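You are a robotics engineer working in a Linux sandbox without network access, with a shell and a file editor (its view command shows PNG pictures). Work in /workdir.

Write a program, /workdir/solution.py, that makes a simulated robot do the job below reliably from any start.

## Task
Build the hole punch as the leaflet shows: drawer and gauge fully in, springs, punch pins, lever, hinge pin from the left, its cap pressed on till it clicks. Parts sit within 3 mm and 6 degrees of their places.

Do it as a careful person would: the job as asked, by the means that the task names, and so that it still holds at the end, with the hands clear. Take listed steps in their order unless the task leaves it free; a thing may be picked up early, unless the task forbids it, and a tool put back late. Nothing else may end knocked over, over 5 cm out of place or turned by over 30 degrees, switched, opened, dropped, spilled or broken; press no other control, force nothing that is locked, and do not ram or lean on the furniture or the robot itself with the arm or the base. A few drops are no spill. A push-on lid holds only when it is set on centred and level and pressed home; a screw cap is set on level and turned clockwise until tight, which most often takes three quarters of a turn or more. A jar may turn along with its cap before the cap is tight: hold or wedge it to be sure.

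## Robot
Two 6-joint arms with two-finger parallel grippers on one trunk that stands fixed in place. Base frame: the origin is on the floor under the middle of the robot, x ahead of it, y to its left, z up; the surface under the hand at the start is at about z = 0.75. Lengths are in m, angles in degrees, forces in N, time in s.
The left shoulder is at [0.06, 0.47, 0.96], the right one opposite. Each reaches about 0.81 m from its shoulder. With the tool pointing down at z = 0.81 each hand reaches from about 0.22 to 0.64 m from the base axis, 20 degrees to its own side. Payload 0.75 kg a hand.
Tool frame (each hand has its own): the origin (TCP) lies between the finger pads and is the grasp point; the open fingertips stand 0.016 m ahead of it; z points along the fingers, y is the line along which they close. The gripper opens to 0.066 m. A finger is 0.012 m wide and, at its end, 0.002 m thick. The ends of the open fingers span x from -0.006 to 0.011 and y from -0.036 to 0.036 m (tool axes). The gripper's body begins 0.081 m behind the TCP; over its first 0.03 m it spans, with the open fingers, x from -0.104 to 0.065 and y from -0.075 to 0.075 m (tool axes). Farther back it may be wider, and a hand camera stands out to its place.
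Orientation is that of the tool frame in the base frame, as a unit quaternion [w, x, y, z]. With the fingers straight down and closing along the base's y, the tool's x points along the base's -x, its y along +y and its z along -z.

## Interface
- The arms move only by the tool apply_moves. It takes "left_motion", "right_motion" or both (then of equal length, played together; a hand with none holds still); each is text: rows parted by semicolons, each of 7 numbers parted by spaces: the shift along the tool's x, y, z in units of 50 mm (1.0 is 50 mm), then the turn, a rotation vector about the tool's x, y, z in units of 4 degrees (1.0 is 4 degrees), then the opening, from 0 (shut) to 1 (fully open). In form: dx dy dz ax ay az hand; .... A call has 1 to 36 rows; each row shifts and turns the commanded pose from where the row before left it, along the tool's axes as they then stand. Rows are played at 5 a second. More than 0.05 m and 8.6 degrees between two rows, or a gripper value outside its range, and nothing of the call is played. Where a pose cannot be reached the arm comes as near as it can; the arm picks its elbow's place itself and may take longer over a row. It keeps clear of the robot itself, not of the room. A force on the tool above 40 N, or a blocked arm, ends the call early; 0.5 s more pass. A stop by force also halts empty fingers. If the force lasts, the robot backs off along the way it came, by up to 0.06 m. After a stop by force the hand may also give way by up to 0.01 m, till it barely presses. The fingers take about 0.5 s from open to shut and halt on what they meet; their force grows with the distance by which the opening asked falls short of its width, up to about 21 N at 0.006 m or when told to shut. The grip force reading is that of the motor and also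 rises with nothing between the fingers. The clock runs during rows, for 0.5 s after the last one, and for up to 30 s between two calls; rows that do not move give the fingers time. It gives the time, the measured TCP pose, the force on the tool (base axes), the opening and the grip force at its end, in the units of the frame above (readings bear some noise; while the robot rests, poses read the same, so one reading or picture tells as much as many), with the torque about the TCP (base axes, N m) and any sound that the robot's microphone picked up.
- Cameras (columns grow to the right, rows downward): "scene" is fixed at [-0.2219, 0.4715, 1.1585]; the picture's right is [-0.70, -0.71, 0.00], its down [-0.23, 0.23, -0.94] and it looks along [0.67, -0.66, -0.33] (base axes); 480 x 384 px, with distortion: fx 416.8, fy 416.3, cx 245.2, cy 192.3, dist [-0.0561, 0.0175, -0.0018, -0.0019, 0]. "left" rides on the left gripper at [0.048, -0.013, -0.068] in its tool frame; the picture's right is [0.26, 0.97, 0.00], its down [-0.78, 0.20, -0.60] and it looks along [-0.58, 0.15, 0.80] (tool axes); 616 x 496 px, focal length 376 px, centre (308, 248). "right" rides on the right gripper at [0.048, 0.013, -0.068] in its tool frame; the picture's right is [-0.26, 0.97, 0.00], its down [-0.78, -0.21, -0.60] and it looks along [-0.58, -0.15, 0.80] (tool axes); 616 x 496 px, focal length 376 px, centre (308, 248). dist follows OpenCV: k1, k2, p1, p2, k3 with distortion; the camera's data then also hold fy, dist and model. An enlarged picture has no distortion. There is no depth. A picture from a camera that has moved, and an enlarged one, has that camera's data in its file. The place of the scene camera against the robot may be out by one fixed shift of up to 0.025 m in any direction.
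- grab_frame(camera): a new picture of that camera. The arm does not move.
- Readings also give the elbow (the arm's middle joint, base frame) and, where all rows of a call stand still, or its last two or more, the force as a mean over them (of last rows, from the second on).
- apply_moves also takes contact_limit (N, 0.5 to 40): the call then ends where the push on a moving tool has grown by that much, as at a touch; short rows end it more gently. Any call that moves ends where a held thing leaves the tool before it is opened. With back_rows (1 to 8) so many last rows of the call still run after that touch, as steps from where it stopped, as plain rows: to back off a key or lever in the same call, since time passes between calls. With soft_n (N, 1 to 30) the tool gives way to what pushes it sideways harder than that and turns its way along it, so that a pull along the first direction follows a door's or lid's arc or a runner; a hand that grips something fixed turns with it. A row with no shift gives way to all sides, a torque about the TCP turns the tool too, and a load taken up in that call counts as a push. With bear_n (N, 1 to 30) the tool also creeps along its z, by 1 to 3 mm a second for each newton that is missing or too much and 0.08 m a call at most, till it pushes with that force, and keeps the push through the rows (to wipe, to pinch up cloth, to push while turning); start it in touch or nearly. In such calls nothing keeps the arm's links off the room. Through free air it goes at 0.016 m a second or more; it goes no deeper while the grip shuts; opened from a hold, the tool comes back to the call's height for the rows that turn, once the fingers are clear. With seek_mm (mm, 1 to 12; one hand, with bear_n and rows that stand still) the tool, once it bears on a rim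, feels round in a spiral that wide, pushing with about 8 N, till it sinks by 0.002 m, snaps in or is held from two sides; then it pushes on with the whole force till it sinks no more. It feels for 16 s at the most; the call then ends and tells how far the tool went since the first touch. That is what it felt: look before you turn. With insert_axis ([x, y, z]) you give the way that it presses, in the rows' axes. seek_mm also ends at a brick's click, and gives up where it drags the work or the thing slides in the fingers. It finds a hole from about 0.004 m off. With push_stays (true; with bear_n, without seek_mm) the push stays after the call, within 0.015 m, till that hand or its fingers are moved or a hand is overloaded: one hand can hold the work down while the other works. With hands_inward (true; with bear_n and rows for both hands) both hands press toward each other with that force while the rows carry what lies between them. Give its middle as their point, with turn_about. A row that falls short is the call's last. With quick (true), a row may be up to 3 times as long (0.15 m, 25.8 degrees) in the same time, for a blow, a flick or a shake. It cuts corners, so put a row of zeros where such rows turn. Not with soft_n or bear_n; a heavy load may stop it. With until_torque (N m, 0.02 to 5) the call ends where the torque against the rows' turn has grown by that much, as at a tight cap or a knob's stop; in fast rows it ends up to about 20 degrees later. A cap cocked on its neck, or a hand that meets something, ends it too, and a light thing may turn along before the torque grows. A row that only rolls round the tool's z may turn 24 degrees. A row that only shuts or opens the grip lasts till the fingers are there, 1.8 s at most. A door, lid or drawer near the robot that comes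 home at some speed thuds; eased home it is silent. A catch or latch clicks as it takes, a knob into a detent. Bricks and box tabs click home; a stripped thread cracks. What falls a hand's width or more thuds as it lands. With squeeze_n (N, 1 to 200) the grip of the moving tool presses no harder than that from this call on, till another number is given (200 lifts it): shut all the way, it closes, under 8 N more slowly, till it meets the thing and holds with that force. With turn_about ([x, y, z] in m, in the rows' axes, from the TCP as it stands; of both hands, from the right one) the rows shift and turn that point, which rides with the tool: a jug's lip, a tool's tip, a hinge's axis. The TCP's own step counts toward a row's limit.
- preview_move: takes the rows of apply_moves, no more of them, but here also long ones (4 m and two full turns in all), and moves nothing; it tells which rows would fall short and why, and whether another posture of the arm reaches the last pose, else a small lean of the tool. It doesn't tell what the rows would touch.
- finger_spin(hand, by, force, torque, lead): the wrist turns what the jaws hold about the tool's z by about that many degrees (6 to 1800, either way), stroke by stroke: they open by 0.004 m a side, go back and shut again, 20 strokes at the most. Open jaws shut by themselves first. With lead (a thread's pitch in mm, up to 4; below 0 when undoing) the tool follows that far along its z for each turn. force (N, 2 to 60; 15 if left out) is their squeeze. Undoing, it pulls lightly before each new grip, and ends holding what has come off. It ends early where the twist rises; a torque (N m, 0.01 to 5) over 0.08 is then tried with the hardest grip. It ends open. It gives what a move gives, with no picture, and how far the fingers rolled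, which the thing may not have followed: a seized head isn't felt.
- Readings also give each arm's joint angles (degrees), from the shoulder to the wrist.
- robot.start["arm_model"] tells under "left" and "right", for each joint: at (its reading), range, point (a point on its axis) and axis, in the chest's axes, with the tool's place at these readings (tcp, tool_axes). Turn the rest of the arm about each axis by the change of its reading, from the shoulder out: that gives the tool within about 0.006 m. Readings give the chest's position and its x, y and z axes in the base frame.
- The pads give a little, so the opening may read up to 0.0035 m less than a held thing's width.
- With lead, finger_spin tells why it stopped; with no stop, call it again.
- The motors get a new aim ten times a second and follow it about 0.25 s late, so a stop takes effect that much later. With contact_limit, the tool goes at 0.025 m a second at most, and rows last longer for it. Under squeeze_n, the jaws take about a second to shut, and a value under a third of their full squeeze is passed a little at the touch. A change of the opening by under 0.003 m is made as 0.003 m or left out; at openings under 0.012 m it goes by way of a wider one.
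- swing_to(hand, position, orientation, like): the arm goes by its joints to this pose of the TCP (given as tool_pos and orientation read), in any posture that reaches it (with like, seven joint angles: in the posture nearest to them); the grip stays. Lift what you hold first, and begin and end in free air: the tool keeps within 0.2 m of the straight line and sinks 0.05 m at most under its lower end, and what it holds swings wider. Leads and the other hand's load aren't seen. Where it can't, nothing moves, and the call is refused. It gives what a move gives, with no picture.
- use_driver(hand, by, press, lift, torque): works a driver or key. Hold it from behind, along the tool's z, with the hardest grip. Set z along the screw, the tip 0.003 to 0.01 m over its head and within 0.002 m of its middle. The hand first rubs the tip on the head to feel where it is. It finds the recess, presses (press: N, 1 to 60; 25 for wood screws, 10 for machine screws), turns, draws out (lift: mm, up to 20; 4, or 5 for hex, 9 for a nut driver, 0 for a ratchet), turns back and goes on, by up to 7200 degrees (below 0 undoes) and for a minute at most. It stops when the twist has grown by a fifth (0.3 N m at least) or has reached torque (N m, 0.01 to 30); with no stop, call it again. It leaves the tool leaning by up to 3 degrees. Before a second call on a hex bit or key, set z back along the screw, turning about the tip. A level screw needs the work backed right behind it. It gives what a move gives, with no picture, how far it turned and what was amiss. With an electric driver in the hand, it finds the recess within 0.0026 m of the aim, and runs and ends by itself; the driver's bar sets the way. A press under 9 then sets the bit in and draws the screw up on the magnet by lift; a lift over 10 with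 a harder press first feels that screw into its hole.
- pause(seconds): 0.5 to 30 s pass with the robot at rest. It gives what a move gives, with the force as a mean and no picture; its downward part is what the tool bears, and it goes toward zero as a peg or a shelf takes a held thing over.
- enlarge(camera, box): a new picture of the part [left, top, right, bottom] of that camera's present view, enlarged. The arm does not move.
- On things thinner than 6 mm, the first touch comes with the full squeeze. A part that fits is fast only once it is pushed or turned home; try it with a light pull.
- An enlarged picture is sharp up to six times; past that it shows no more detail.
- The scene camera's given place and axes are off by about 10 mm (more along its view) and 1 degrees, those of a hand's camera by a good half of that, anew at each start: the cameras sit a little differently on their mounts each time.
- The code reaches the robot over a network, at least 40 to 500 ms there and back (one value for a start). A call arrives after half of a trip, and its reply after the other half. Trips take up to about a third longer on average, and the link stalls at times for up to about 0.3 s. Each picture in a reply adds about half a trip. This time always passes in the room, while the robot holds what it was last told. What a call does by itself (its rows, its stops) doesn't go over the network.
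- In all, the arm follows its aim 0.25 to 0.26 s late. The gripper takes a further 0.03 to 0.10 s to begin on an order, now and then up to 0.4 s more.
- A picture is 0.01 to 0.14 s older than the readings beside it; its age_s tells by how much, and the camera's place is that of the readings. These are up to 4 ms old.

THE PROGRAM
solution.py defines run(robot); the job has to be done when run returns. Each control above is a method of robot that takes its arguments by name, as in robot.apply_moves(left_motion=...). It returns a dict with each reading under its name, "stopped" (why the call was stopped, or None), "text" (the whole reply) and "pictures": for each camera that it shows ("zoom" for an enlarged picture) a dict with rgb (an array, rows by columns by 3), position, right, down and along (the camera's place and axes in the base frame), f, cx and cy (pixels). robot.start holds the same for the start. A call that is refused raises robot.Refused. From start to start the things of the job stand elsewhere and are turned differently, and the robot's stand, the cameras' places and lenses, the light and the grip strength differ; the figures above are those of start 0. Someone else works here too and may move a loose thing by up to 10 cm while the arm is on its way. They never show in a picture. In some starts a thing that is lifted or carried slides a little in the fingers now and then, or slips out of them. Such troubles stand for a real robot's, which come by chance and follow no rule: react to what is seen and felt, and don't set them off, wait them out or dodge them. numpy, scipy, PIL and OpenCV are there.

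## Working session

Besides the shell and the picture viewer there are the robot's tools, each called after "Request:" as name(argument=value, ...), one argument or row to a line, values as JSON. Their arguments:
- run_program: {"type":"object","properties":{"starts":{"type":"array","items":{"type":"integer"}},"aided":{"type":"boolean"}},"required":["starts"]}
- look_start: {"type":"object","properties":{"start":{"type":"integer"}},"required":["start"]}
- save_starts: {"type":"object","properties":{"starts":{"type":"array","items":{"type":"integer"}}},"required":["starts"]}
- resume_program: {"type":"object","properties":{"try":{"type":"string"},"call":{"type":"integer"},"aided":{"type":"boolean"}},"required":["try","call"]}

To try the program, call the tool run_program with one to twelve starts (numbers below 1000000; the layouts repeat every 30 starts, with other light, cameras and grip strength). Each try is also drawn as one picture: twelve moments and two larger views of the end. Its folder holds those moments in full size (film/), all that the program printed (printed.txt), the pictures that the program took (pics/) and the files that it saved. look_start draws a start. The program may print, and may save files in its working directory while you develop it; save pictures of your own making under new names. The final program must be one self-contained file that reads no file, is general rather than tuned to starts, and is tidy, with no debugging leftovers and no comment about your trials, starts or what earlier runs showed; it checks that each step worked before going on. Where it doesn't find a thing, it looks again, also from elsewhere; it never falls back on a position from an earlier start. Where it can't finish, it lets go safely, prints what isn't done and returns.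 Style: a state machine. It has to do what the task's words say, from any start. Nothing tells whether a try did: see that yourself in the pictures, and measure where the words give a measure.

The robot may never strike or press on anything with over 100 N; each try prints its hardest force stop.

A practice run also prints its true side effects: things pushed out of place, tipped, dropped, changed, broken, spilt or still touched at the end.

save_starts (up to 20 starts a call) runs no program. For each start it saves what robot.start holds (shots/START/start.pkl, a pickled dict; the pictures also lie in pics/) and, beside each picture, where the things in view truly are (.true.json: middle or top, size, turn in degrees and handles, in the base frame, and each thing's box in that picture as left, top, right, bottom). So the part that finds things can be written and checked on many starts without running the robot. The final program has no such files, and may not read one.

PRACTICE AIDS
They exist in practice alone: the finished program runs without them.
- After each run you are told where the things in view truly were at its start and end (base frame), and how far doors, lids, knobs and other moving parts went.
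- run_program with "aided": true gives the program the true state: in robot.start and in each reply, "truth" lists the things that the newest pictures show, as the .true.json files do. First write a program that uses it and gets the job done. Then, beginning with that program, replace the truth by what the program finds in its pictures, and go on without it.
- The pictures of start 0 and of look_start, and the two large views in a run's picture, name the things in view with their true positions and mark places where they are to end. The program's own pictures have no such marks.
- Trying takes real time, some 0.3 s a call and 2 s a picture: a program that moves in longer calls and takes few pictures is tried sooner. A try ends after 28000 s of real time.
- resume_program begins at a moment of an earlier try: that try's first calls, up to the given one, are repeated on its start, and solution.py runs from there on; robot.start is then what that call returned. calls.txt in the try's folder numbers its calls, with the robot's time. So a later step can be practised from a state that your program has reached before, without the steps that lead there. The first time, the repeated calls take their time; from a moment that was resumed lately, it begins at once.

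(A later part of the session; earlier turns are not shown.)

```bash
cd /workdir && cat src/j_finder.py
```

```text
# ---------------------------------------------------------------- finding the parts

LEFT_SIDE, RIGHT_SIDE = ((-0.17, 0.15), (0.05, 0.42)), ((-0.17, 0.15), (-0.42, -0.02))
EVERYWHERE = ((-0.19, 0.17), (-0.43, 0.43))
HOLDERS = {LEVER: [at(98.7, 274.7, 19)], HINGE_PIN: [at(59.5, -209.6, 12.3, -90)], CAP: [at(115, -270, 12, 90)],
           PIN: [at(112, -125, 34.5), at(112, -175, 34.5)], SPRING: [at(105, 125), at(105, 175)]}


def around(point, reach):
    return tuple((c - reach, c + reach) for c in point[:2])


def overhanging(kind):
    """A long part with one end on the table and its middle on the board's edge, or all on the table."""
    poses = [turned_about(kind.rests[0], np.zeros(3), turn(Y * pitch * DEG)) for pitch in (-12, -7, 7, 12, 0)]
    return [moved(place, Z * (-0.012 - apply(place, kind.shape.corners)[:, 2].min())) for place in poses]


def leaning(kind):
    """A pin that has tipped against something."""
    return [turned_about(kind.rests[0], np.zeros(3), turn(Y * tip * DEG)) for tip in (20, 35, 50, 65)]


def lies_level(kind, place):
    """Whether a part stands square and wholly over the board."""
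    corners = apply(place, kind.shape.corners)[:, :2]
    on_board = (corners > BOARD.corners.min(0)[:2]).all() and (corners < BOARD.corners.max(0)[:2]).all()
    return on_board and abs(place[2, :3]).max() > 0.999


def haunts(kind, region):
    """Ways of resting and regions in which to search for a part, the likeliest first."""
    for holder in HOLDERS.get(kind, []):
        yield [moved(holder, -holder[:3, 3] * (X + Y))], around(holder[:3, 3], 0.012 if kind.long else 0.004), (-4, 0, 4)
    yaws = range(0, 360, 4 if kind.long else 12)
    upright = [rest for rest in kind.rests if kind.axis is not None and abs(rest[2, :3] @ kind.axis) > 0.99]
    lying = [rest for rest in kind.rests if not any(rest is it for it in upright)]
    yield (upright[:1], region, [0]) if kind.rests[0] is (upright or [None])[0] else (lying[:1], region, yaws)
    if kind in (DRAWER, GAUGE):
        (front, back), (right, left) = region
        for strip in (((front, -0.09), (right, left)), ((front, back), (0.315, left)), ((front, back), (right, -0.315))):
            yield overhanging(kind), strip, yaws
    if kind.grips:
        yield lying + (leaning(kind) if kind is PIN else []), region, yaws
        yield upright, region, [0]
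        plate = [(max(low, -0.06), min(high, 0.06)) for low, high in region]
        yield [moved(rest, Z * 0.02) for rest in kind.rests[:2]], plate, yaws


class Finder:
    """Surveys the board from above and searches the pictures for parts."""

    def __init__(self, scene, router):
        self.scene, self.belief, self.router = scene, scene.belief, router

    def calibrate(self, hand):
        """Finds the fingers and the board with one hand's camera, from other places if need be."""
        side = 1 if hand == "left" else -1
        fingers = board = False
        for x, y, distance in ((0, 0, 0.33), (0, 0.07, 0.36), (-0.04, -0.05, 0.36), (0.05, 0.03, 0.3)):
            if self.router.view_from_above(hand, np.array([x, side * y, 0]), (0.2, -side * 0.35, -1), (distance, distance + 0.04)):
                fingers = fingers or self.scene.find_fingers(hand)
                board = fingers and self.scene.find_board(hand)
            if board:
                return
        raise Trouble(f"the {hand} camera does not find the board")

    def survey(self, region, most=6, views=(), enough=0.06):
        """Takes pictures from above until each spot of the region has been seen about twice."""
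        views = list(views)
        cells = np.array(list(itertools.product(*(np.arange(low, high, 0.02) for low, high in region), [0.03])))
        spots = np.array(list(itertools.product(*(np.arange(low - 0.06, high + 0.06, 0.05) for low, high in region), [0.175, 0.21])))
        axes = [facing(yaw, lean) for yaw in range(-180, 180, 30) for lean in (-25, -10, 5)]
        tools = np.array([pose(spot, rotation) for spot in spots[np.abs(spots[:, 1]) < 0.36] for rotation in axes])
        options = {}
        near = [hand for hand, there in zip(HANDS, (region[1][1] > 0.04, region[1][0] < -0.04)) if there]
        for hand in [hand for hand in self.scene.free_hands() if hand in near] or self.scene.free_hands():
            mine = tools[joint_margin(self.belief.joints_for(hand, tools)) > 10]
            options[hand] = mine, self.scene.shows(hand, mine @ self.belief.local[f"{hand} camera"], cells)
        for _ in range(most):
            need = 0.2 ** sum((self.scene.shows(view.hand, view.camera[None], cells)[0] for view in views), np.zeros(len(cells)))
            if need.mean() < enough:
                break
            choices = []
            for hand, (mine, shown) in options.items():
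                effort = np.abs(self.belief.joints_for(hand, mine) - self.scene.arms[hand].joints).sum(1)
                worth = shown @ need * (1 - 0.03 * effort)
                choices += [(worth[k], hand, mine[k]) for k in np.argsort(-worth)[:40]]
            for _, hand, tool in sorted(choices, key=lambda choice: -choice[0]):
                if self.scene.clearance(hand, tool, FULL_GAP) > 0.025:
                    self.router.travel(hand, tool, FULL_GAP)
                    views.append(self.scene.look(hand))
                    break
        return views

    def _candidates(self, kind, views, places):
        known = self.scene.things()
        for view in views:
            self.scene.screen(view, [])
        rough, exact = ([Evidence(view, known, slack) for view in views] for slack in (3 if kind.long else 2, 1))
        for rests, region, yaws in places:
            starts = [start for _, start in search(rough, kind.shape, rests, yaws, region, (3 if kind.long else 1.5) * MM)]
            if kind.end_for_end is not None:
                starts += [start @ kind.end_for_end for start in starts[:3]]
            found = []
            for start in starts:
                doubt = lying_doubt(start, 3, 4, *((0.7, 1.5) if lies_level(kind, start) else (3, 6)))
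                fit = fit_shape([(view, kind.shape) for view in views], start, doubt)
                centre = apply(fit.pose, kind.centre)
                free = all(shape.distance(apply(inverse(place), [centre]))[0] > 1.5 * MM for shape, place in known[1:])
                fit.score = sum(evidence.backing(kind.shape, fit.pose) for evidence in exact)
                found += [fit] * int(free and fit.support > 0.5)
            yield found

    def find(self, name, kind, views, region, least=0.3):
        """Searches the views for one more part of a kind and enters it under that name."""
        def merit(fit):
            return fit.score - 0.15 * sum(np.linalg.norm(fit.pose[:3, 3] - spot) < 0.006 for spot in self.scene.lost_at[name])

        best = None
        for found in self._candidates(kind, views, haunts(kind, region)):
            best = max(found + [best] * (best is not None), key=merit, default=None)
            if best is not None and merit(best) > 0.6:
                break
        self.merit = best and merit(best)#DBG
        if best is None or merit(best) < least:
            return False
        place = kind.levelled(best.pose)
        self.scene.enter(name, kind.shape, place, lying_doubt(place, 2, 2, *((0.4, 0.8) if lies_level(kind, place) else (1.5, 3))))
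        return True

    def find_again(self, name, kind):
        """Looks for a thing round where it was, then over the whole board."""
        near, views = [(around(spot, 0.13), 3) for spot in self.scene.lost_at[name][-1:]], []
        for region, most in near + [(LEFT_SIDE, 4), (RIGHT_SIDE, 4), (EVERYWHERE, 4)]:
            least = 0.25 if region is EVERYWHERE else 0.5
            region = tuple((max(a[0], b[0]), min(a[1], b[1])) for a, b in zip(region, EVERYWHERE))
            views = self.survey(region, most, views)
            if self.find(name, kind, views, region, least):
                return
        raise Trouble(f"the {name} is nowhere to be seen")

    def confirm_base(self):
        """Looks whether the base still stands where it is thought to, and searches for it if not."""
        scene, place = self.scene, self.belief.world("base")
        self.belief.loosen("base", lying_doubt(place, 2, 1.5, 0.01, 0.01))
        for hand in scene.free_hands():
            if self.router.view_from_above(hand, place[:3, 3], distances=(0.3, 0.34, 0.38)):
                fits = scene.look(hand).fits
                self.router.park(hand)
                if fits["base"].support > 0.55:
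                    return
        self._find_base(around(place[:3, 3], 0.13))

    def _find_base(self, region):
        """Searches for the base together with the parts that are on it."""
        scene, views = self.scene, self.survey(region, 3)
        members = {name: shape for name, shape in scene.shapes.items() if name and "base" in (name, self.belief.parent[name])}
        whole = Shape()
        for name, shape in members.items():
            whole.add(shape, inverse(self.belief.world("base")) @ self.belief.world(name))
            del scene.shapes[name]
        kind = Kind(whole.finish(1.0), (0, 0, 15), [], [])
        kind.rests = [np.eye(4)]
        found = self.find("base", kind, views, region)
        scene.shapes.update(members)
        if not found:
            raise Trouble("the base is nowhere to be seen")
```

```bash
cd /workdir && cat src/l_handling.py
```

```text
# ---------------------------------------------------------------- taking parts and putting them down

def checked(reason):
    if reason:
        raise Trouble(f"the robot stopped: {reason}")


class Handler:
    """Looks at single parts, takes them and lets them go."""

    def __init__(self, scene, router):
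        self.scene, self.belief, self.mover, self.router = scene, scene.belief, scene.mover, router
        self.plans = {}

    def inspect(self, hand, name, wide=True):
        """Looks at a part, whole and enlarged. Gives the enlarged view."""
        if wide:
            self.scene.look(hand, [name])
        view = self.scene.look(hand, [name], self.scene.showing(name))
        view.clear = view.fits[name].taken and view.fits[name].support > 0.47
        return view

    def examine(self, name):
        """Measures a part on the base, from better viewpoints if need be. Gives whether it was seen."""
        belief, seat, points = self.belief, SEATS[name], self.scene.showing(name)
        way, middle = belief.world("base")[:3, :3] @ seat.way, points.mean(0)
        hands = sorted(self.scene.free_hands(), key=lambda hand: np.linalg.norm(belief.world(hand)[:3, 3] - middle))
        belief.loosen(name, spread(1.5, 3, pose(apply(inverse(belief.world(name)), middle))))
        views = [self.inspect(hand, name) for hand in hands if self.scene.faces(hand, points)]
        for hand in hands:
            along, sights = way @ belief.world(name)[:3, :3], [middle - view.camera[:3, 3] for view in views if view.clear]
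            if len(sights) >= (1 if seat.push else 2) and along @ belief.doubt(name, "base")[:3, :3] @ along < (0.45 * MM) ** 2:
                break
            if other(hand) in hands:
                self.router.park(other(hand))
            if self.router.watch(hand, points, way, [belief.world(other(hand))], [name], None if seat.push else next(iter(sights), None)):
                views.append(self.inspect(hand, name))
        return (seat.kind is SPRING and self._has_tipped(name, views)) or any(view.clear for view in views)

    def _has_tipped(self, name, views):
        """A spring can lie aslant on the rim of its cup, which one view alone may not show."""
        foot = self.belief.world("base") @ SEATS[name].short(0.003)
        tips = [turn(Z * yaw * DEG) @ turn(X * tip * DEG) for tip in (25, 50) for yaw in range(0, 360, 45)]
        doubt = spread(2, 10, pose(SPRING.centre))
        return self.scene.prefers(views, name, [foot @ pose(rotation=tip) for tip in tips], doubt)

    def _confirm(self, hand, name, wide):
        view = self.inspect(hand, name, wide)
        if not view.clear:
            self.scene.forget(name)
            raise Trouble(f"the {name} is not where it was")
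        return view

    def pick(self, name, plan):
        hand, belief, arm, kind = plan.hand, self.belief, self.scene.arms[plan.hand], SEATS[name].kind

        def grasp(height=0.0):
            return moved(belief.world(name) @ plan.pick_spin @ plan.hold, Z * height)

        wide_open = min(FULL_GAP, plan.opening + 0.03)
        roomy = self.scene.clearance(hand, grasp(0.018), wide_open) > 0.004
        self.router.travel(hand, grasp(HOVER), wide_open if roomy else plan.opening)
        belief.loosen(name, lying_doubt(belief.world(name), 1, 1.5))
        view = self._confirm(hand, name, True)
        if kind is CAP:
            turned = belief.world(name) @ kind.end_for_end
            if self.scene.prefers([view], name, [turned], lying_doubt(turned, 1.5, 2)):
                raise Trouble(f"the {name} lies the other way round")
        checked(self.mover.glide(hand, grasp(0.018)))
        self._confirm(hand, name, False)
        checked(self.mover.glide(hand, grasp(0.014), opening=plan.opening))
        checked(self.mover.glide(hand, grasp(), 0.15))
        checked(self.mover.settle(hand, grasp(), 1.5))
        checked(self.mover.set_opening(hand, plan.grip.width - 0.003, 6))
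        checked(self.mover.set_opening(hand, 0))
        if not -0.0045 < arm.gap - plan.grip.width < 0.003:
            self.mover.set_opening(hand, plan.opening, 3)
            belief.loosen(name, lying_doubt(belief.world(name), 3, 5, 1, 3))
            raise Trouble(f"the fingers did not get the {name}")
        self._take_along(name, plan)
        checked(self.mover.glide(hand, moved(belief.world(hand), Z * 0.028), 0.15))
        self.inspect(hand, name, wide=False)
        if self.has_dropped(hand):
            raise Trouble(f"the {name} did not come along")

    def _take_along(self, name, plan):
        """The fingers have centred and squared the part; it now rides with the hand."""
        belief, unspin = self.belief, lever_of(inverse(plan.pick_spin))
        local = inverse(belief.world(plan.hand)) @ belief.world(name) @ plan.pick_spin
        point = apply(local, plan.grip.point)
        local = moved(turned_about(local, point, turn_onto(local[:3, :3] @ plan.grip.closing, Y)), -Y * point[1])
        doubt = unspin @ belief.doubt(name, plan.hand) @ unspin.T
        belief.put(name, plan.hand, local, doubt + spread([0.5, 0.3, 0.4], [1, 1.5, 1], inverse(local) @ pose(Grip.PINCH)))
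        self.plans[name] = plan

    def has_dropped(self, hand):
        name = self.scene.held_by(hand)
        return name is not None and self.scene.arms[hand].gap < max(self.plans[name].grip.width - 0.0045, 0.002)

    def let_go(self, name, parent):
        """Opens a little and lifts the hand clear."""
        plan = self.plans[name]
        self.belief.attach(name, parent)
        self.belief.loosen(name, spread(0.7, 1.5))
        self.mover.set_opening(plan.hand, plan.release, 5)
        self.mover.glide(plan.hand, moved(self.belief.world(plan.hand), Z * 0.03), 0.15)

    def put_down(self, name, spot):
        plan = self.plans[name]

        def tool(height):
            return moved(spot, Z * height) @ plan.place_spin @ inverse(self.belief.local[name])

        self.router.travel(plan.hand, tool(0.025))
        self.inspect(plan.hand, name)
        checked(self.mover.glide(plan.hand, tool(0.001), 0.15, free=False))
        self.let_go(name, None)
        self.belief.put(name, None, spot, lying_doubt(spot, 3, 4, 0.5, 1))


# ---------------------------------------------------------------- fitting, pushing and pressing

class Guide:
    """Moves a hand along the way into a part's seat; point is what has to be in line, in the part's frame."""

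    def __init__(self, handler, name, plan, point):
        self.handler, self.scene, self.belief, self.mover = handler, handler.scene, handler.belief, handler.mover
        self.name, self.seat, self.plan, self.hand, self.point = name, SEATS[name], plan, plan.hand, point
        self.arm = self.scene.arms[plan.hand]
        self.sideways = np.array([X, np.cross(self.seat.way, X)])

    def held(self):
        """The part's pose in the tool's frame."""
        return inverse(self.plan.place_spin @ self.plan.hold)

    def tool(self, short, offset=(0, 0)):
        """The tool's pose that has the part so far short of its seat."""
        return self.belief.world("base") @ moved(self.seat.short(short), np.dot(offset, self.sideways)) @ inverse(self.held())

    def error(self):
        """How far the tool has the part short of its seat, and how far to the side of its way."""
        part = inverse(self.belief.world("base")) @ self.belief.world(self.hand) @ self.held()
        away = apply(part, self.point) - apply(self.seat.pose, self.point)
        return -away @ self.seat.way, self.sideways @ away

    def may_have_nudged(self, shift_mm):
        self.belief.loosen("base", lying_doubt(self.belief.world("base"), shift_mm, 0.75 * shift_mm, 0.01, 0.01))

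    def slide_to(self, short, pace=0.1, free=False):
        checked(self.mover.glide(self.hand, self.tool(short), pace, free=free))
        self.may_have_nudged(0.7)

    def back_out(self, short):
        """Draws straight back to that distance, if the hand is on the way in."""
        along, aside = self.error()
        if along < short and np.linalg.norm(aside) < 0.02:
            self.mover.glide(self.hand, self.tool(short, aside), 0.2, free=False)


class Fitting(Guide):
    """Leads a held part into its seat while the other hand's camera watches."""

    def __init__(self, handler, name):
        super().__init__(handler, name, handler.plans[name], SEATS[name].tip)
        self.start = self.seat.mouths[0] + STAND_OFF
        self.watcher, self.base, self.guided = None, None, False

    def held(self):
        return self.belief.local[self.name] @ inverse(self.plan.place_spin)

    def threshold(self):
        """The point of the part that is at the first opening, or its tip as long as that is outside."""
        return self.point - self.seat.way @ self.seat.pose[:3, :3] * max(0, self.seat.mouths[0] - self.error()[0])

    def focus(self, place, point, length=0.02):
        """Some points of the part round one point of it, were the part at that place."""
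        points = self.scene.shapes[self.name].feelers
        points = points[np.abs((points - point) @ self.seat.pose[:3, :3].T @ self.seat.way) < length]
        points = points[np.abs(points - point)[:, 0] < 0.03]
        return apply(place, points[::len(points) // 30 + 1])

    def look(self, wide=False):
        """Measures part and base with the watching camera and the own one."""
        if self.handler.has_dropped(self.hand):
            raise Trouble(f"the {self.name} has left the fingers")
        scene, views = self.scene, []
        for hand in filter(None, (self.watcher, self.hand)):
            blind = hand == self.hand and self.seat.kind is HINGE_PIN
            if wide or blind:
                views.append(scene.look(hand, [self.name]))
            if not blind:
                views.append(scene.look(hand, [self.name], self.focus(self.belief.world(self.name), self.threshold()), 0.024))
        for name in ("base", self.name):
            fits = [view.fits[name] for view in views if view.fits[name].count > 60]
            if fits and not any(fit.taken for fit in fits):
                raise Trouble(f"the {name} is not as it should be")
        if self.base is not None and size_of(difference(self.base, self.belief.world("base")))[0] > 7:
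            raise Trouble(f"the {self.name} pushes the base along")
        self.note_guided()

    def note_guided(self):
        """Where the part runs through its opening, it is in line."""
        if not self.guided or self.error()[0] > self.seat.mouths[0] - 0.002:
            return
        point, place, base = self.threshold(), self.belief.world(self.name), self.belief.world("base")
        away = apply(inverse(base) @ place, point) - apply(self.seat.pose, point)
        errors = spread(0.4 + 50 * np.abs(self.seat.way), 50, pose(point, (inverse(place) @ base)[:3, :3]))
        self.belief.assume(self.name, "base", moved(place, -base[:3, :3] @ (self.sideways @ away @ self.sideways)), errors)

    def check_base(self, hand):
        fit = self.scene.look(hand).fits["base"]
        if fit.count > 60 and not fit.taken:
            raise Trouble("the base is not where it was")

    def approach(self):
        """Brings the part over the base, posts the watching camera and lowers the part before its seat."""
        router, watcher = self.handler.router, other(self.hand)
        height = max(0.02, 0.09 - apply(self.seat.short(self.start), self.point)[2])
        router.travel(self.hand, router.above(self.hand, self.tool(self.start), height))
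        self.check_base(self.hand)
        base, before = self.belief.world("base"), self.seat.mouths[0] + 0.004
        poses = [self.tool(short) for short in (before, self.start, self.seat.let_go)]
        points = np.vstack([self.focus(base @ moved(self.seat.short(before), 0.004 * side), self.point, 0.01)
                            for side in (*self.sideways, *-self.sideways)])[::3]
        sight = points.mean(0) - (poses[0] @ self.belief.local[f"{self.hand} camera"])[:3, 3]
        if router.watch(watcher, points, base[:3, :3] @ self.seat.way, poses, [self.name], sight):
            self.watcher = watcher
            self.check_base(watcher)
        router.travel(self.hand, self.tool(self.start))
        self.belief.loosen(self.name, spread([0.5, 0.1, 0.5], [0.2, 1.5, 0.2], inverse(self.belief.local[self.name]) @ pose(Grip.PINCH)))
        self.look(wide=True)
        self.base = self.belief.world("base")

    def line_up(self, short):
        for stage in np.arange(self.error()[0] - 0.018, short + 0.015, -0.025):
            self.slide_to(stage)
            self.look()
        for _ in range(3):
            self.slide_to(short, free=short > self.seat.mouths[0])
            self.look()
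            along, aside = self.error()
            if np.linalg.norm(aside) < 1.8 * MM and abs(along - short) < 2.5 * MM:
                break

    def peck(self, back, goal, offset):
        """Draws back to one distance from the seat and goes straight on to another."""
        shorts = [*np.linspace(self.error()[0], back, 3)[1:], back, *np.linspace(back, goal, 6)[1:]]
        path = self.belief.joints_for(self.hand, np.array([self.tool(short, offset) for short in shorts]))
        checked(self.mover.play({self.hand: self.arm.sliding_aims(path)[0]}))
        self.may_have_nudged(0.3)

    def pass_mouth(self, mouth):
        """Pecks at a hole, in a widening spiral, until the part is seen to have gone in."""
        back, goal = mouth + 0.0035, max(mouth - 0.0045, self.seat.let_go)
        for series in range(6):
            if series or self.error()[0] > back + 0.004:
                self.line_up(back + 0.0015)
            stray = np.zeros(2)
            for count in range(4 * series, 4 * series + 4):
                spot = 0.09 * MM * count * np.array([np.cos(2.4 * count), np.sin(2.4 * count)])
                self.peck(back, goal, spot - stray)
                short, aside = self.error()
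                if short < (mouth + goal) / 2:
                    break
                stray += 0.4 * np.clip(aside - spot, -4 * MM, 4 * MM)
            self.look()
            if self.error()[0] < (mouth + goal) / 2:
                self.guided = self.seat.push is not None
                self.note_guided()
                return
        raise Trouble(f"the {self.name} does not go in")

    def feel_rim(self):
        """A touch beside a shallow opening tells how deep the part hangs in the fingers."""
        mouth, belief = self.seat.mouths[0], self.belief
        closing = self.sideways @ (inverse(belief.world("base")) @ belief.world(self.hand))[:3, 1]
        inward = -np.sign(closing @ self.sideways @ self.seat.pose[:3, 3]) or 1
        self.peck(mouth + 0.005, mouth - 0.0035, 0.004 * inward * closing)
        self.look()
        short, aside = self.error()
        if np.linalg.norm(aside) > 0.0023:
            place = belief.world(self.name)
            sight = np.r_[unit(apply(inverse(place), belief.world(f"{self.hand} camera")[:3, 3]) - self.point), 0, 0, 0]
            belief.loosen(self.name, np.outer(sight, sight) * (2 * MM) ** 2)
            belief.assume(self.name, "base", moved(place, self.seat.way * (short - mouth)), spread([50, 50, 0.25], 50))
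        self.line_up(mouth + 0.005)

    def lead_in(self):
        """Takes the part through each opening on its way, and on to where it can be let go."""
        if self.seat.kind is SPRING:
            self.feel_rim()
        for mouth in self.seat.mouths:
            self.pass_mouth(mouth)
        for beyond in (0, 0.001, 0.002):
            if self.error()[0] > self.seat.let_go + 0.0012:
                self.slide_to(self.seat.let_go - beyond)
                self.look()
        if self.error()[0] > self.seat.let_go + 0.004:
            raise Trouble(f"the {self.name} sticks")

    def withdraw(self):
        if self.scene.held_by(self.hand) == self.name and not self.handler.has_dropped(self.hand):
            self.back_out(self.start)


class Pushing(Guide):
    """Pushes a part along its way with the shut fingertips."""

    def __init__(self, handler, name, plan):
        super().__init__(handler, name, plan, plan.grip.point)
        self.force = 0.0

    def come_behind(self):
        start = self.seat.misfit(self.belief.local[self.name], self.point)[0] + STAND_OFF
        self.handler.router.travel(self.hand, self.tool(start), 0.0)
        self.look()
        checked(self.mover.settle(self.hand, self.tool(start - 0.006), 1.5, Grip.NAIL))

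    def look(self):
        fit = self.scene.look(self.hand).fits["base"]
        if fit.count > 60 and not fit.taken:
            raise Trouble("the base is not where it was")

    def note_part(self):
        """The part has gone along with the fingertips."""
        spin = pose(rotation=self.seat.spin_of(self.belief.local[self.name]))
        place = self.seat.short(max(self.error()[0], 0)) @ spin
        self.belief.put(self.name, "base", place, spread(0.3 + 1.2 * np.abs(self.seat.way), 0.5, pose(rotation=place[:3, :3].T)))

    def push_home(self, beyond):
        """Pushes in stages, as long as the base stays put, and leans on at the end as if to go beyond."""
        self.come_behind()
        base = self.belief.world("base")
        for short in (*np.arange(self.error()[0] - 0.035, 0.008, -0.03), -beyond):
            self.slide_to(short, 0.15)
            self.note_part()
            self.look()
            if size_of(difference(base, self.belief.world("base")))[0] > 6:
                break
        self.note_part()

    def aims_toward(self, force):
        """Aims that keep the fingertips in line and raise their push to so many newtons."""
        tool = self.tool(self.error()[0])
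        joints = self.belief.joints_for(self.hand, tool)
        way = tool[:3, :3].T @ self.belief.world("base")[:3, :3] @ self.seat.way
        lead = (lever_of(pose(-Grip.NAIL)) @ joint_twists(joints))[:3].T @ way / STIFFNESS
        goal = self.arm.resting_aim(joints) + lead * force
        rows = 3 + int(abs(force - self.force) / 3)
        self.force = force
        return np.vstack([np.linspace(self.arm.aim, goal, rows + 1)[1:], goal, goal])

    def feel_give(self):
        """Under load the hand is not where the motors have it; its camera tells where it is."""
        self.belief.loosen(self.hand, spread(1.2, 0.4))
        self.may_have_nudged(0.5)
        self.look()

    def withdraw(self):
        self.back_out(self.error()[0] + STAND_OFF)


def squeeze(mover, sides):
    """Lets two hands push toward each other, harder step by step, until it clicks. Gives whether it did."""
    def push(force):
        checked(mover.play({side.hand: side.aims_toward(force) for side in sides}))

    try:
        for force in np.arange(2, 31, 2):
            push(force)
            if mover.clicked:
                break
            for side in sides:
                side.feel_give()
            if mover.clicked or any(np.linalg.norm(side.error()[1]) > 0.004 or np.linalg.norm(side.arm.force) > 33 for side in sides):
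                break
    finally:
        push(0)
    return mover.clicked
```

```bash
cd /workdir && cat src/m_job.py src/h_scene.py
```

```text
# ---------------------------------------------------------------- the job

TWINS = {"left spring": "right spring", "left pin": "right pin"}
SURVEYS = {"right": (RIGHT_SIDE, ("hinge pin", "cap", "drawer", "right pin", "left pin")),
           "left": (LEFT_SIDE, ("lever", "gauge", "right spring", "left spring"))}
MOST_SETBACKS = 8


class Job:
    """The state machine. Each state is a method that does one step and gives the name of the next state.

    survey -> choose -> locate | relay | set_down -> choose
                     -> pick -> insert -> check -> push | press -> check -> choose ... -> finish
    Any trouble leads to recover, and too much of it to give_up.
    """

    def __init__(self, robot):
        self.scene = Scene(robot)
        self.belief, self.mover = self.scene.belief, self.scene.mover
        self.router, self.planner = Router(self.scene), Planner(self.scene)
        self.finder, self.handler = Finder(self.scene, self.router), Handler(self.scene, self.router)
        self.state, self.name, self.plan = "survey", None, None
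        self.done, self.guides = set(), []
        self.setbacks, self.pushes = collections.Counter(), collections.Counter()
        self.surveyed = self.reviewed = False

    def run(self):
        while self.state != "end":
            self.step()
        missing = [name for name in SEATS if name not in self.done]
        print("Not done: " + ", ".join(missing) if missing else "The hole punch is built.")

    def step(self):
        try:
            self.state = getattr(self, self.state)()
        except (Trouble, self.scene.robot.Refused, np.linalg.LinAlgError) as trouble:
            print(f"Trouble in {self.state}: {trouble}")
            self.state = {"give_up": "finish", "finish": "end"}.get(self.state, "recover")

    def load(self):
        return self.scene.held_by("left") or self.scene.held_by("right")

    def survey(self):
        """Finds how the cameras sit, and where the board and the parts are."""
        for hand in HANDS:
            self.mover.anchor(hand)
        for hand in HANDS:
            self.router.park(hand)
        for hand, (region, names) in SURVEYS.items():
            self.finder.calibrate(hand)
            views = self.finder.survey(region)
            for name in names:
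                if name not in self.scene.shapes and not self.finder.find(name, SEATS[name].kind, views, region):
                    views = self.finder.survey(region, 2, views, 0)
                    self.finder.find(name, SEATS[name].kind, views, region)
            self.router.park(hand)
        self.surveyed = True
        return "choose"

    def choose(self):
        """Takes up the first step of the leaflet that is not done, and decides how to go about it."""
        if len(self.done) == len(SEATS) and not self.reviewed:
            self.done, self.reviewed = self.done - {"drawer", "gauge"}, True
        self.name = name = next((name for name in SEATS if name not in self.done), None)
        if name is None:
            return "finish"
        if name in self.scene.shapes and self.belief.parent[name] == "base":
            return "check"
        if self.load():
            return "insert" if self.load() == name else "set_down"
        if name not in self.scene.shapes:
            return "locate"
        twin = TWINS.get(name, "")
        if twin in self.scene.shapes and self.belief.parent[twin] is None and self.belief.world(twin)[1, 3] > self.belief.world(name)[1, 3]:
            self.scene.swap(name, twin)
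        self.plan = next(iter(self.planner.to_seat(name, self.belief.world(name))), None)
        return "pick" if self.plan else "relay"

    def locate(self):
        self.finder.find_again(self.name, SEATS[self.name].kind)
        return "choose"

    def relay(self):
        """Lays the part down where, and how, a hand can take it to its seat."""
        found = self.planner.stopover(self.name)
        if found is None:
            self.scene.forget(self.name)
            raise Trouble(f"there is no way to take the {self.name}")
        spot, self.plan = found
        self.handler.pick(self.name, self.plan)
        self.handler.put_down(self.name, spot)
        return "choose"

    def set_down(self):
        name = self.load()
        self.handler.put_down(name, self.planner.resting_spot(name, self.handler.plans[name]))
        return "choose"

    def pick(self):
        self.handler.pick(self.name, self.plan)
        return "insert"

    def insert(self):
        fitting = Fitting(self.handler, self.name)
        self.guides = [fitting]
        fitting.approach()
        if self.name == "cap":
            self.hang_cap(fitting)
        else:
            fitting.lead_in()
        self.handler.let_go(self.name, "base")
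        return "check"

    def hang_cap(self, fitting):
        """Slips the cap on the hinge pin, which the other hand keeps from sliding out."""
        self.mover.clicked, fitting.watcher = False, None
        backing = self.pushing("hinge pin", [other(fitting.hand)])
        backing.push_home(0.003)
        fitting.lead_in()
        backing.look()
        if backing.error()[0] > 0.003:
            backing.note_part()
            raise Trouble("the cap has pushed the hinge pin out")

    def pushing(self, name, hands=HANDS):
        plan = self.planner.to_push(name, hands)
        if plan is None:
            raise Trouble(f"there is no way to push the {name}")
        self.guides.append(Pushing(self.handler, name, plan))
        return self.guides[-1]

    def check(self):
        """Looks at the part on the base and tells what is still to do with it."""
        name, seat = self.name, SEATS[self.name]
        self.guides = []
        if not self.handler.examine(name):
            self.belief.put(name, "base", seat.pose, spread(1, 2))
            if not self.handler.examine(name):
                self.scene.forget(name)
                raise Trouble(f"the {name} is not on the base")
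        short, aside, tilt = seat.misfit(self.belief.local[name], seat.mark)
        in_line = aside < 0.01 and tilt < 20 if seat.push else aside < 0.003 and tilt < 6
        if in_line and -0.004 < short < seat.slack and (name != "cap" or self.mover.clicked):
            self.done.add(name)
            return "choose"
        if in_line and seat.push and short < seat.mouths[-1] - 0.002:
            return "set_down" if self.load() else "press" if name == "cap" else "push"
        self.belief.attach(name, None)
        raise Trouble(f"the {name} sits wrongly")

    def push(self):
        self.pushes[self.name] += 1
        if self.pushes[self.name] > 4:
            raise Trouble(f"the {self.name} does not go home")
        pushing = self.pushing(self.name)
        pushing.push_home(0.001 + 0.004 * self.pushes[self.name])
        pushing.withdraw()
        return "check"

    def press(self):
        """Presses the cap on against the hinge pin's head."""
        sides = [self.pushing("hinge pin", ["left"]), self.pushing("cap", ["right"])]
        for side in sides:
            side.push_home(0.001)
        had_clicked, self.mover.clicked = self.mover.clicked, False
        clicked = squeeze(self.mover, sides)
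        self.mover.clicked = clicked or had_clicked
        for side in reversed(sides):
            side.note_part()
            side.withdraw()
        if not clicked:
            raise Trouble("the cap has not clicked")
        return "check"

    def clear_away(self):
        """Backs the hands out of the work, notes what they have dropped and parks the empty ones."""
        guides, self.guides = self.guides, []
        for guide in guides:
            guide.withdraw()
        for hand in HANDS:
            name = self.scene.held_by(hand)
            if self.handler.has_dropped(hand):
                self.belief.attach(name, "base")
                short, aside, _ = SEATS[name].misfit(self.belief.local[name], SEATS[name].tip)
                if short > SEATS[name].mouths[0] + 0.02 or aside > 0.005:
                    self.scene.forget(name)
            self.router.lift(hand)
        for hand in self.scene.free_hands():
            self.router.park(hand)

    def recover(self):
        """Takes stock after trouble. Every other time the part is laid down and taken afresh."""
        self.setbacks[self.name] += 1
        if self.setbacks[self.name] > MOST_SETBACKS:
            return "give_up"
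        if not self.surveyed:
            return "survey"
        if self.guides:
            self.done -= set(SEATS[self.name].rests_on)
        self.clear_away()
        self.finder.confirm_base()
        return "set_down" if self.load() and self.setbacks[self.name] % 2 == 0 else "choose"

    def give_up(self):
        self.clear_away()
        if self.load():
            self.set_down()
        return "finish"

    def finish(self):
        for hand in HANDS:
            if self.scene.held_by(hand):
                self.handler.let_go(self.scene.held_by(hand), None)
            self.router.lift(hand)
            self.router.park(hand)
        return "end"


def run(robot):
    Job(robot).run()
# ---------------------------------------------------------------- the things on the board, and looking at them

def other(hand):
    return HANDS[hand == "left"]


def lying_doubt(place, shift_mm, yaw_deg, lift_mm=0.3, tip_deg=0.4):
    """Covariance of the pose of a thing that rests on something level."""
    return spread([shift_mm, shift_mm, lift_mm], [tip_deg, tip_deg, yaw_deg], pose(rotation=place[:3, :3].T))


class Scene:
    """The things whose places are known, the room they take, and the pictures that keep them up to date."""
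    MODEL_ERROR, SIZE_ERROR = spread(0.12, 0.12), 0.25 * MM

    def __init__(self, robot):
        self.robot, self.belief = robot, Belief()
        self.mover = Mover(robot, self.belief)
        self.arms = self.mover.arms
        self.shapes, self.lost_at = {None: BOARD}, collections.defaultdict(list)
        self.lenses = {hand: View(robot.start["pictures"][hand]) for hand in HANDS}
        stand = inverse(pose([0.37, -0.04, 0.762]))
        self.belief.put("stand", None, stand, spread([70, 100, 6], [0.3, 0.3, 4], inverse(stand)))
        for hand, arm in self.arms.items():
            self.belief.put_arm(hand, arm.shoulder, arm.joints, arm.mount)

    def enter(self, name, shape, place, covariance):
        self.shapes[name] = shape
        self.belief.put(name, None, place, covariance)

    def forget(self, name):
        if self.shapes.pop(name, None):
            self.lost_at[name].append(self.belief.world(name)[:3, 3])

    def swap(self, a, b):
        """Lets two parts that are alike change names."""
        for table in (self.belief.local, self.belief.parent, self.belief.slot):
            table[a], table[b] = table[b], table[a]

    def held_by(self, hand):
        return next((name for name in self.shapes if name and self.belief.parent[name] == hand), None)

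    def hand_shape(self, hand, gap=None):
        return make_fingers(round((self.arms[hand].gap if gap is None else gap) / MM), True)

    def free_hands(self):
        return [hand for hand in HANDS if not self.held_by(hand)]

    def showing(self, name):
        """Some points on a part where it is not inside another thing."""
        points = apply(self.belief.world(name), self.shapes[name].feelers)
        outside = np.all([shape.distance(apply(inverse(place), points)) > 0.5 * MM for shape, place in self.things([None, name])], 0)
        if self.belief.parent[name] == "base":
            local = apply(inverse(self.belief.world("base")), points)
            outside &= np.abs(local[:, 1]) > 0.057 if SEATS[name].push else True
        points = points[outside] if outside.any() else points
        return points[::len(points) // 60 + 1]

    def faces(self, hand, points):
        """Whether a hand's camera has the points in its picture, and near enough."""
        local = apply(inverse(self.belief.world(f"{hand} camera")), points.mean(0))
        return 0.03 < local[2] < 0.4 and self.lenses[hand].within(self.lenses[hand].project(local))

    def things(self, but=()):
        return [(shape, self.belief.world(name)) for name, shape in self.shapes.items() if name not in but]

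    def furniture(self):
        """The leaflet's stand, the table and the platform that the robot stands on."""
        return [(LEAFLET, np.eye(4)), (TABLE, np.eye(4)), (PLATFORM, self.belief.world("stand"))]

    def picture(self, hand, points=None, margin=0.012):
        """A picture from a hand's camera; enlarged on the points, if there are any."""
        camera, arm = f"{hand} camera", self.arms[hand]
        if points is None:
            picture = self.mover.listen(self.robot.grab_frame(camera=hand))["pictures"][hand]
        else:
            picture = self.mover.listen(self.robot.enlarge(camera=hand, box=self._box(hand, points, margin)))["pictures"]["zoom"]
        arm.read_camera(picture)
        self.belief.read_joints(hand, arm.joints)
        view = View(picture, self.belief.world(camera))
        view.hand, view.wide = hand, points is None
        return view

    def _box(self, hand, points, margin):
        lens = self.lenses[hand]
        local = apply(inverse(self.belief.world(f"{hand} camera")), np.atleast_2d(points))
        pixels, full = lens.project(local), lens.size
        need = np.ptp(pixels, axis=0) + 2 * margin * lens.f / max(local[:, 2].min(), 0.05)
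        size = full * np.clip((need / full).max(), 1 / 5, 0.98)
        corner = np.clip((pixels.min(0) + pixels.max(0) - size) / 2, 0, full - size)
        return [int(round(number)) for number in np.r_[corner, corner + size]]

    def shows(self, hand, cameras, points):
        """How well each camera pose shows each point, past the open fingers."""
        view = self.lenses[hand]
        view.camera, view.hands = self.belief.local[f"{hand} camera"], [(make_fingers(66), np.eye(4), 0)]
        free = cv2.erode(1 - Evidence.cover(view), np.ones((41, 41), np.uint8), borderValue=0)
        local = np.einsum("kni,kij->knj", points - cameras[:, None, :3, 3], cameras[:, :3, :3])
        column, row = np.moveaxis(np.clip(view.project(local), 0, view.size - 1).astype(int), -1, 0)
        return free[row, column] * np.clip((0.5 - np.linalg.norm(local, axis=2)) / 0.2, 0, 1)

    def stage(self, view):
        """Gives a new view the present poses of its camera and of the hands."""
        view.camera = self.belief.world(f"{view.hand} camera")
        view.hands = []
        for hand in HANDS:
            gap = self.arms[hand].gap + 0.002 * (self.held_by(hand) is not None)
            view.hands.append((make_fingers(round(gap / MM, 1), hand != view.hand), self.belief.world(hand), 0.7 * MM))

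    def screen(self, view, but):
        view.screens = view.hands + [(shape, place, 0.0) for shape, place in self.things(but)]

    def _surprise(self, view, name):
        """Which pose may be much farther off than thought, by how much, and where to start looking for it."""
        place = self.belief.world(name)
        if name is None:
            return view.hand, spread(4, 1.2), []
        if self.belief.parent[name] in HANDS:
            pinch = inverse(self.belief.local[name]) @ pose(Grip.PINCH)
            swings = [place @ pinch @ pose(rotation=turn(Y * angle * DEG)) @ inverse(pinch) for angle in (8, -8, 16, -16, 25, -25)]
            return name, spread([3, 0.4, 3], [0.7, 8, 0.7], pinch), swings
        if self.belief.parent[name] == "base":
            middle = pose(apply(inverse(place), self.showing(name).mean(0)))
            return name, spread(3.5, 6, middle), [moved(place, 0.006 * way) for way in (X, -X, Y, -Y, Z)]
        shifts = [moved(place, 0.008 * np.array([np.cos(angle), np.sin(angle), 0])) for angle in np.arange(6) * 60 * DEG]
        return name, lying_doubt(place, 5, 5, *((0.01, 0.01) if name == "base" else (1.5, 4))), shifts

    def _model_error(self, view, name):
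        """A part's size is known too roughly to tell its distance well."""
        if name not in SEATS:
            return self.MODEL_ERROR
        shape = self.shapes[name]
        sight = np.r_[apply(inverse(self.belief.world(name)), view.camera[:3, 3]) - shape.middle, 0, 0, 0]
        return self.MODEL_ERROR + np.outer(sight, sight) * (self.SIZE_ERROR / min(2 * shape.radius, 0.04)) ** 2

    def measure(self, view, name):
        """Fits a thing in a new view and, if enough of its edges are there, takes that into the belief."""
        belief, camera = self.belief, f"{view.hand} camera"
        self.stage(view)
        self.screen(view, [name])
        sights, guess = [(view, self.shapes[name])], belief.world(name)
        error = self._model_error(view, name)
        prior = belief.doubt(name, camera) + error
        fit = fit_shape(sights, guess, prior)
        if fit.support < 0.8 and fit.count > 25 and (name or view.wide):
            link, looser, starts = self._surprise(view, name)
            belief.loosen(link, looser)
            wide_prior = belief.doubt(name, camera) + error
            rival = fit_shape(sights, guess, wide_prior)
            for start in starts if max(fit.support, rival.support) < 0.58 and fit.count > 80 else []:
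                rival = max(rival, fit_shape(sights, guess, wide_prior, start, wide_prior / 4), key=lambda it: it.support * (it.count > 60))
            if rival.support > max(fit.support + 0.07 + 12 / fit.count, 0.5) and rival.count > 0.7 * fit.count:
                fit, prior = rival, wide_prior
            else:
                belief.loosen(link, -looser)
        fit.taken = fit.support > 0.4 and fit.count > 15
        if fit.taken:
            belief.correct(name, camera, fit.pose, fit.covariance, prior)
            self.stage(view)
        return fit

    def prefers(self, views, name, places, doubt):
        """Takes one of some other poses for a part if the views together speak clearly for it."""
        for view in views:
            self.screen(view, [name])
        sights, parent = [(view, self.shapes[name]) for view in views], self.belief.parent[name]
        old = fit_shape(sights, self.belief.world(name), spread(1.5, 2, pose(self.shapes[name].middle)))
        new = max((fit_shape(sights, place, doubt) for place in places), key=lambda fit: fit.support * (fit.count > 0.6 * old.count))
        if new.support < max(old.support + 0.05, 0.43):
            return False
        self.belief.put(name, parent, inverse(self.belief.world(parent)) @ new.pose, new.covariance + spread(0.7, 1.5))
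        return True

    def look(self, hand, names=(), points=None, margin=0.012):
        """Takes a picture and measures the board, the punch's base and the named things in it."""
        view = self.picture(hand, points, margin)
        view.fits = {name: self.measure(view, name) for name in dict.fromkeys((None, "base", *names)) if name in self.shapes}
        return view

    def find_board(self, hand):
        """Searches a picture for the board with the base on it."""
        view, camera = self.picture(hand), f"{hand} camera"
        self.stage(view)
        view.screens = view.hands
        shape = Shape().add(BOARD).add(BASE).finish(1.0)
        core = Shape().box((-75, 75), (-85, 85), (0, 1)).add(BASE).finish(1.0)
        prior = self.belief.doubt(None, camera) + self.MODEL_ERROR
        region = [(-span, span) for span in np.minimum(2.5 * np.sqrt(np.diag(prior)[:2]), 0.2)]
        starts = search([Evidence(view, [], 4)], core, [np.eye(4)], np.arange(-15, 16, 5), region, 4 * MM, 5)
        fits = [fit_shape([(view, core)], np.eye(4), prior, start, spread(6, 3)) for _, start in starts]
        fit = max(fits, key=lambda fit: fit.support * min(fit.count, 300))
        fit = fit_shape([(view, shape)], np.eye(4), prior, fit.pose, fit.covariance * 9)
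        if fit.support < 0.35 or fit.count < 100:
            return False
        self.belief.correct(None, camera, fit.pose, fit.covariance, prior)
        if "base" not in self.shapes:
            self.enter("base", BASE, np.eye(4), lying_doubt(np.eye(4), 1.5, 1.0, 0.1, 0.05))
        return True

    def find_fingers(self, hand):
        """Finds how the camera sits on its hand, from the fingers at several openings."""
        sights = []
        for opening in (0.02, 0.04, FULL_GAP):
            self.mover.set_opening(hand, opening)
            sights.append((self.picture(hand), make_fingers(round(self.arms[hand].gap / MM, 1))))
        camera = f"{hand} camera"
        for view, _ in sights:
            view.camera = self.belief.world(camera)
        guess, prior = self.belief.world(hand), self.belief.doubt(hand, camera) + spread(0.1, 0.1)
        fit = fit_fingers(sights, guess, prior)
        if fit.support > 0.5:
            self.belief.correct(hand, camera, fit.pose, fit.covariance, prior)
        return fit.support > 0.5

    def clearance(self, hand, tool, gap=None, load=None, but=(), within=0.03):
        """Least distance of a hand, and of a load given as shape and pose in the tool, from everything else."""
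        bodies = [(self.hand_shape(hand, gap), tool)] + ([(load[0], tool @ load[1])] if load else [])
        things = self.things((*but, self.held_by(hand) or "")) + self.furniture()
        gaps = [shape.gap_to(body, inverse(place) @ where, within) for shape, place in things for body, where in bodies]
        return min(gaps)

    def arm_clearance(self, hand, joints, other_joints=None):
        """Least distance from the other arm, were this one to stand at these joint angles."""
        other_joints = self.arms[other(hand)].joints if other_joints is None else other_joints
        limbs = []
        for name, angles in ((hand, joints), (other(hand), other_joints)):
            elbow, wrist, tool = chain(angles)
            limbs.append(apply(self.arms[name].shoulder, np.vstack([np.linspace(elbow, wrist, 7), apply(tool, [[0, 0, -0.15]])])))
        links = np.linalg.norm(limbs[0][:, None] - limbs[1], axis=2).min() - 0.11
        relative = inverse(self.belief.tool_at(hand, joints)) @ self.belief.tool_at(other(hand), other_joints)
        return min(links, self.hand_shape(hand).gap_to(self.hand_shape(other(hand)), relative, 0.05))
```

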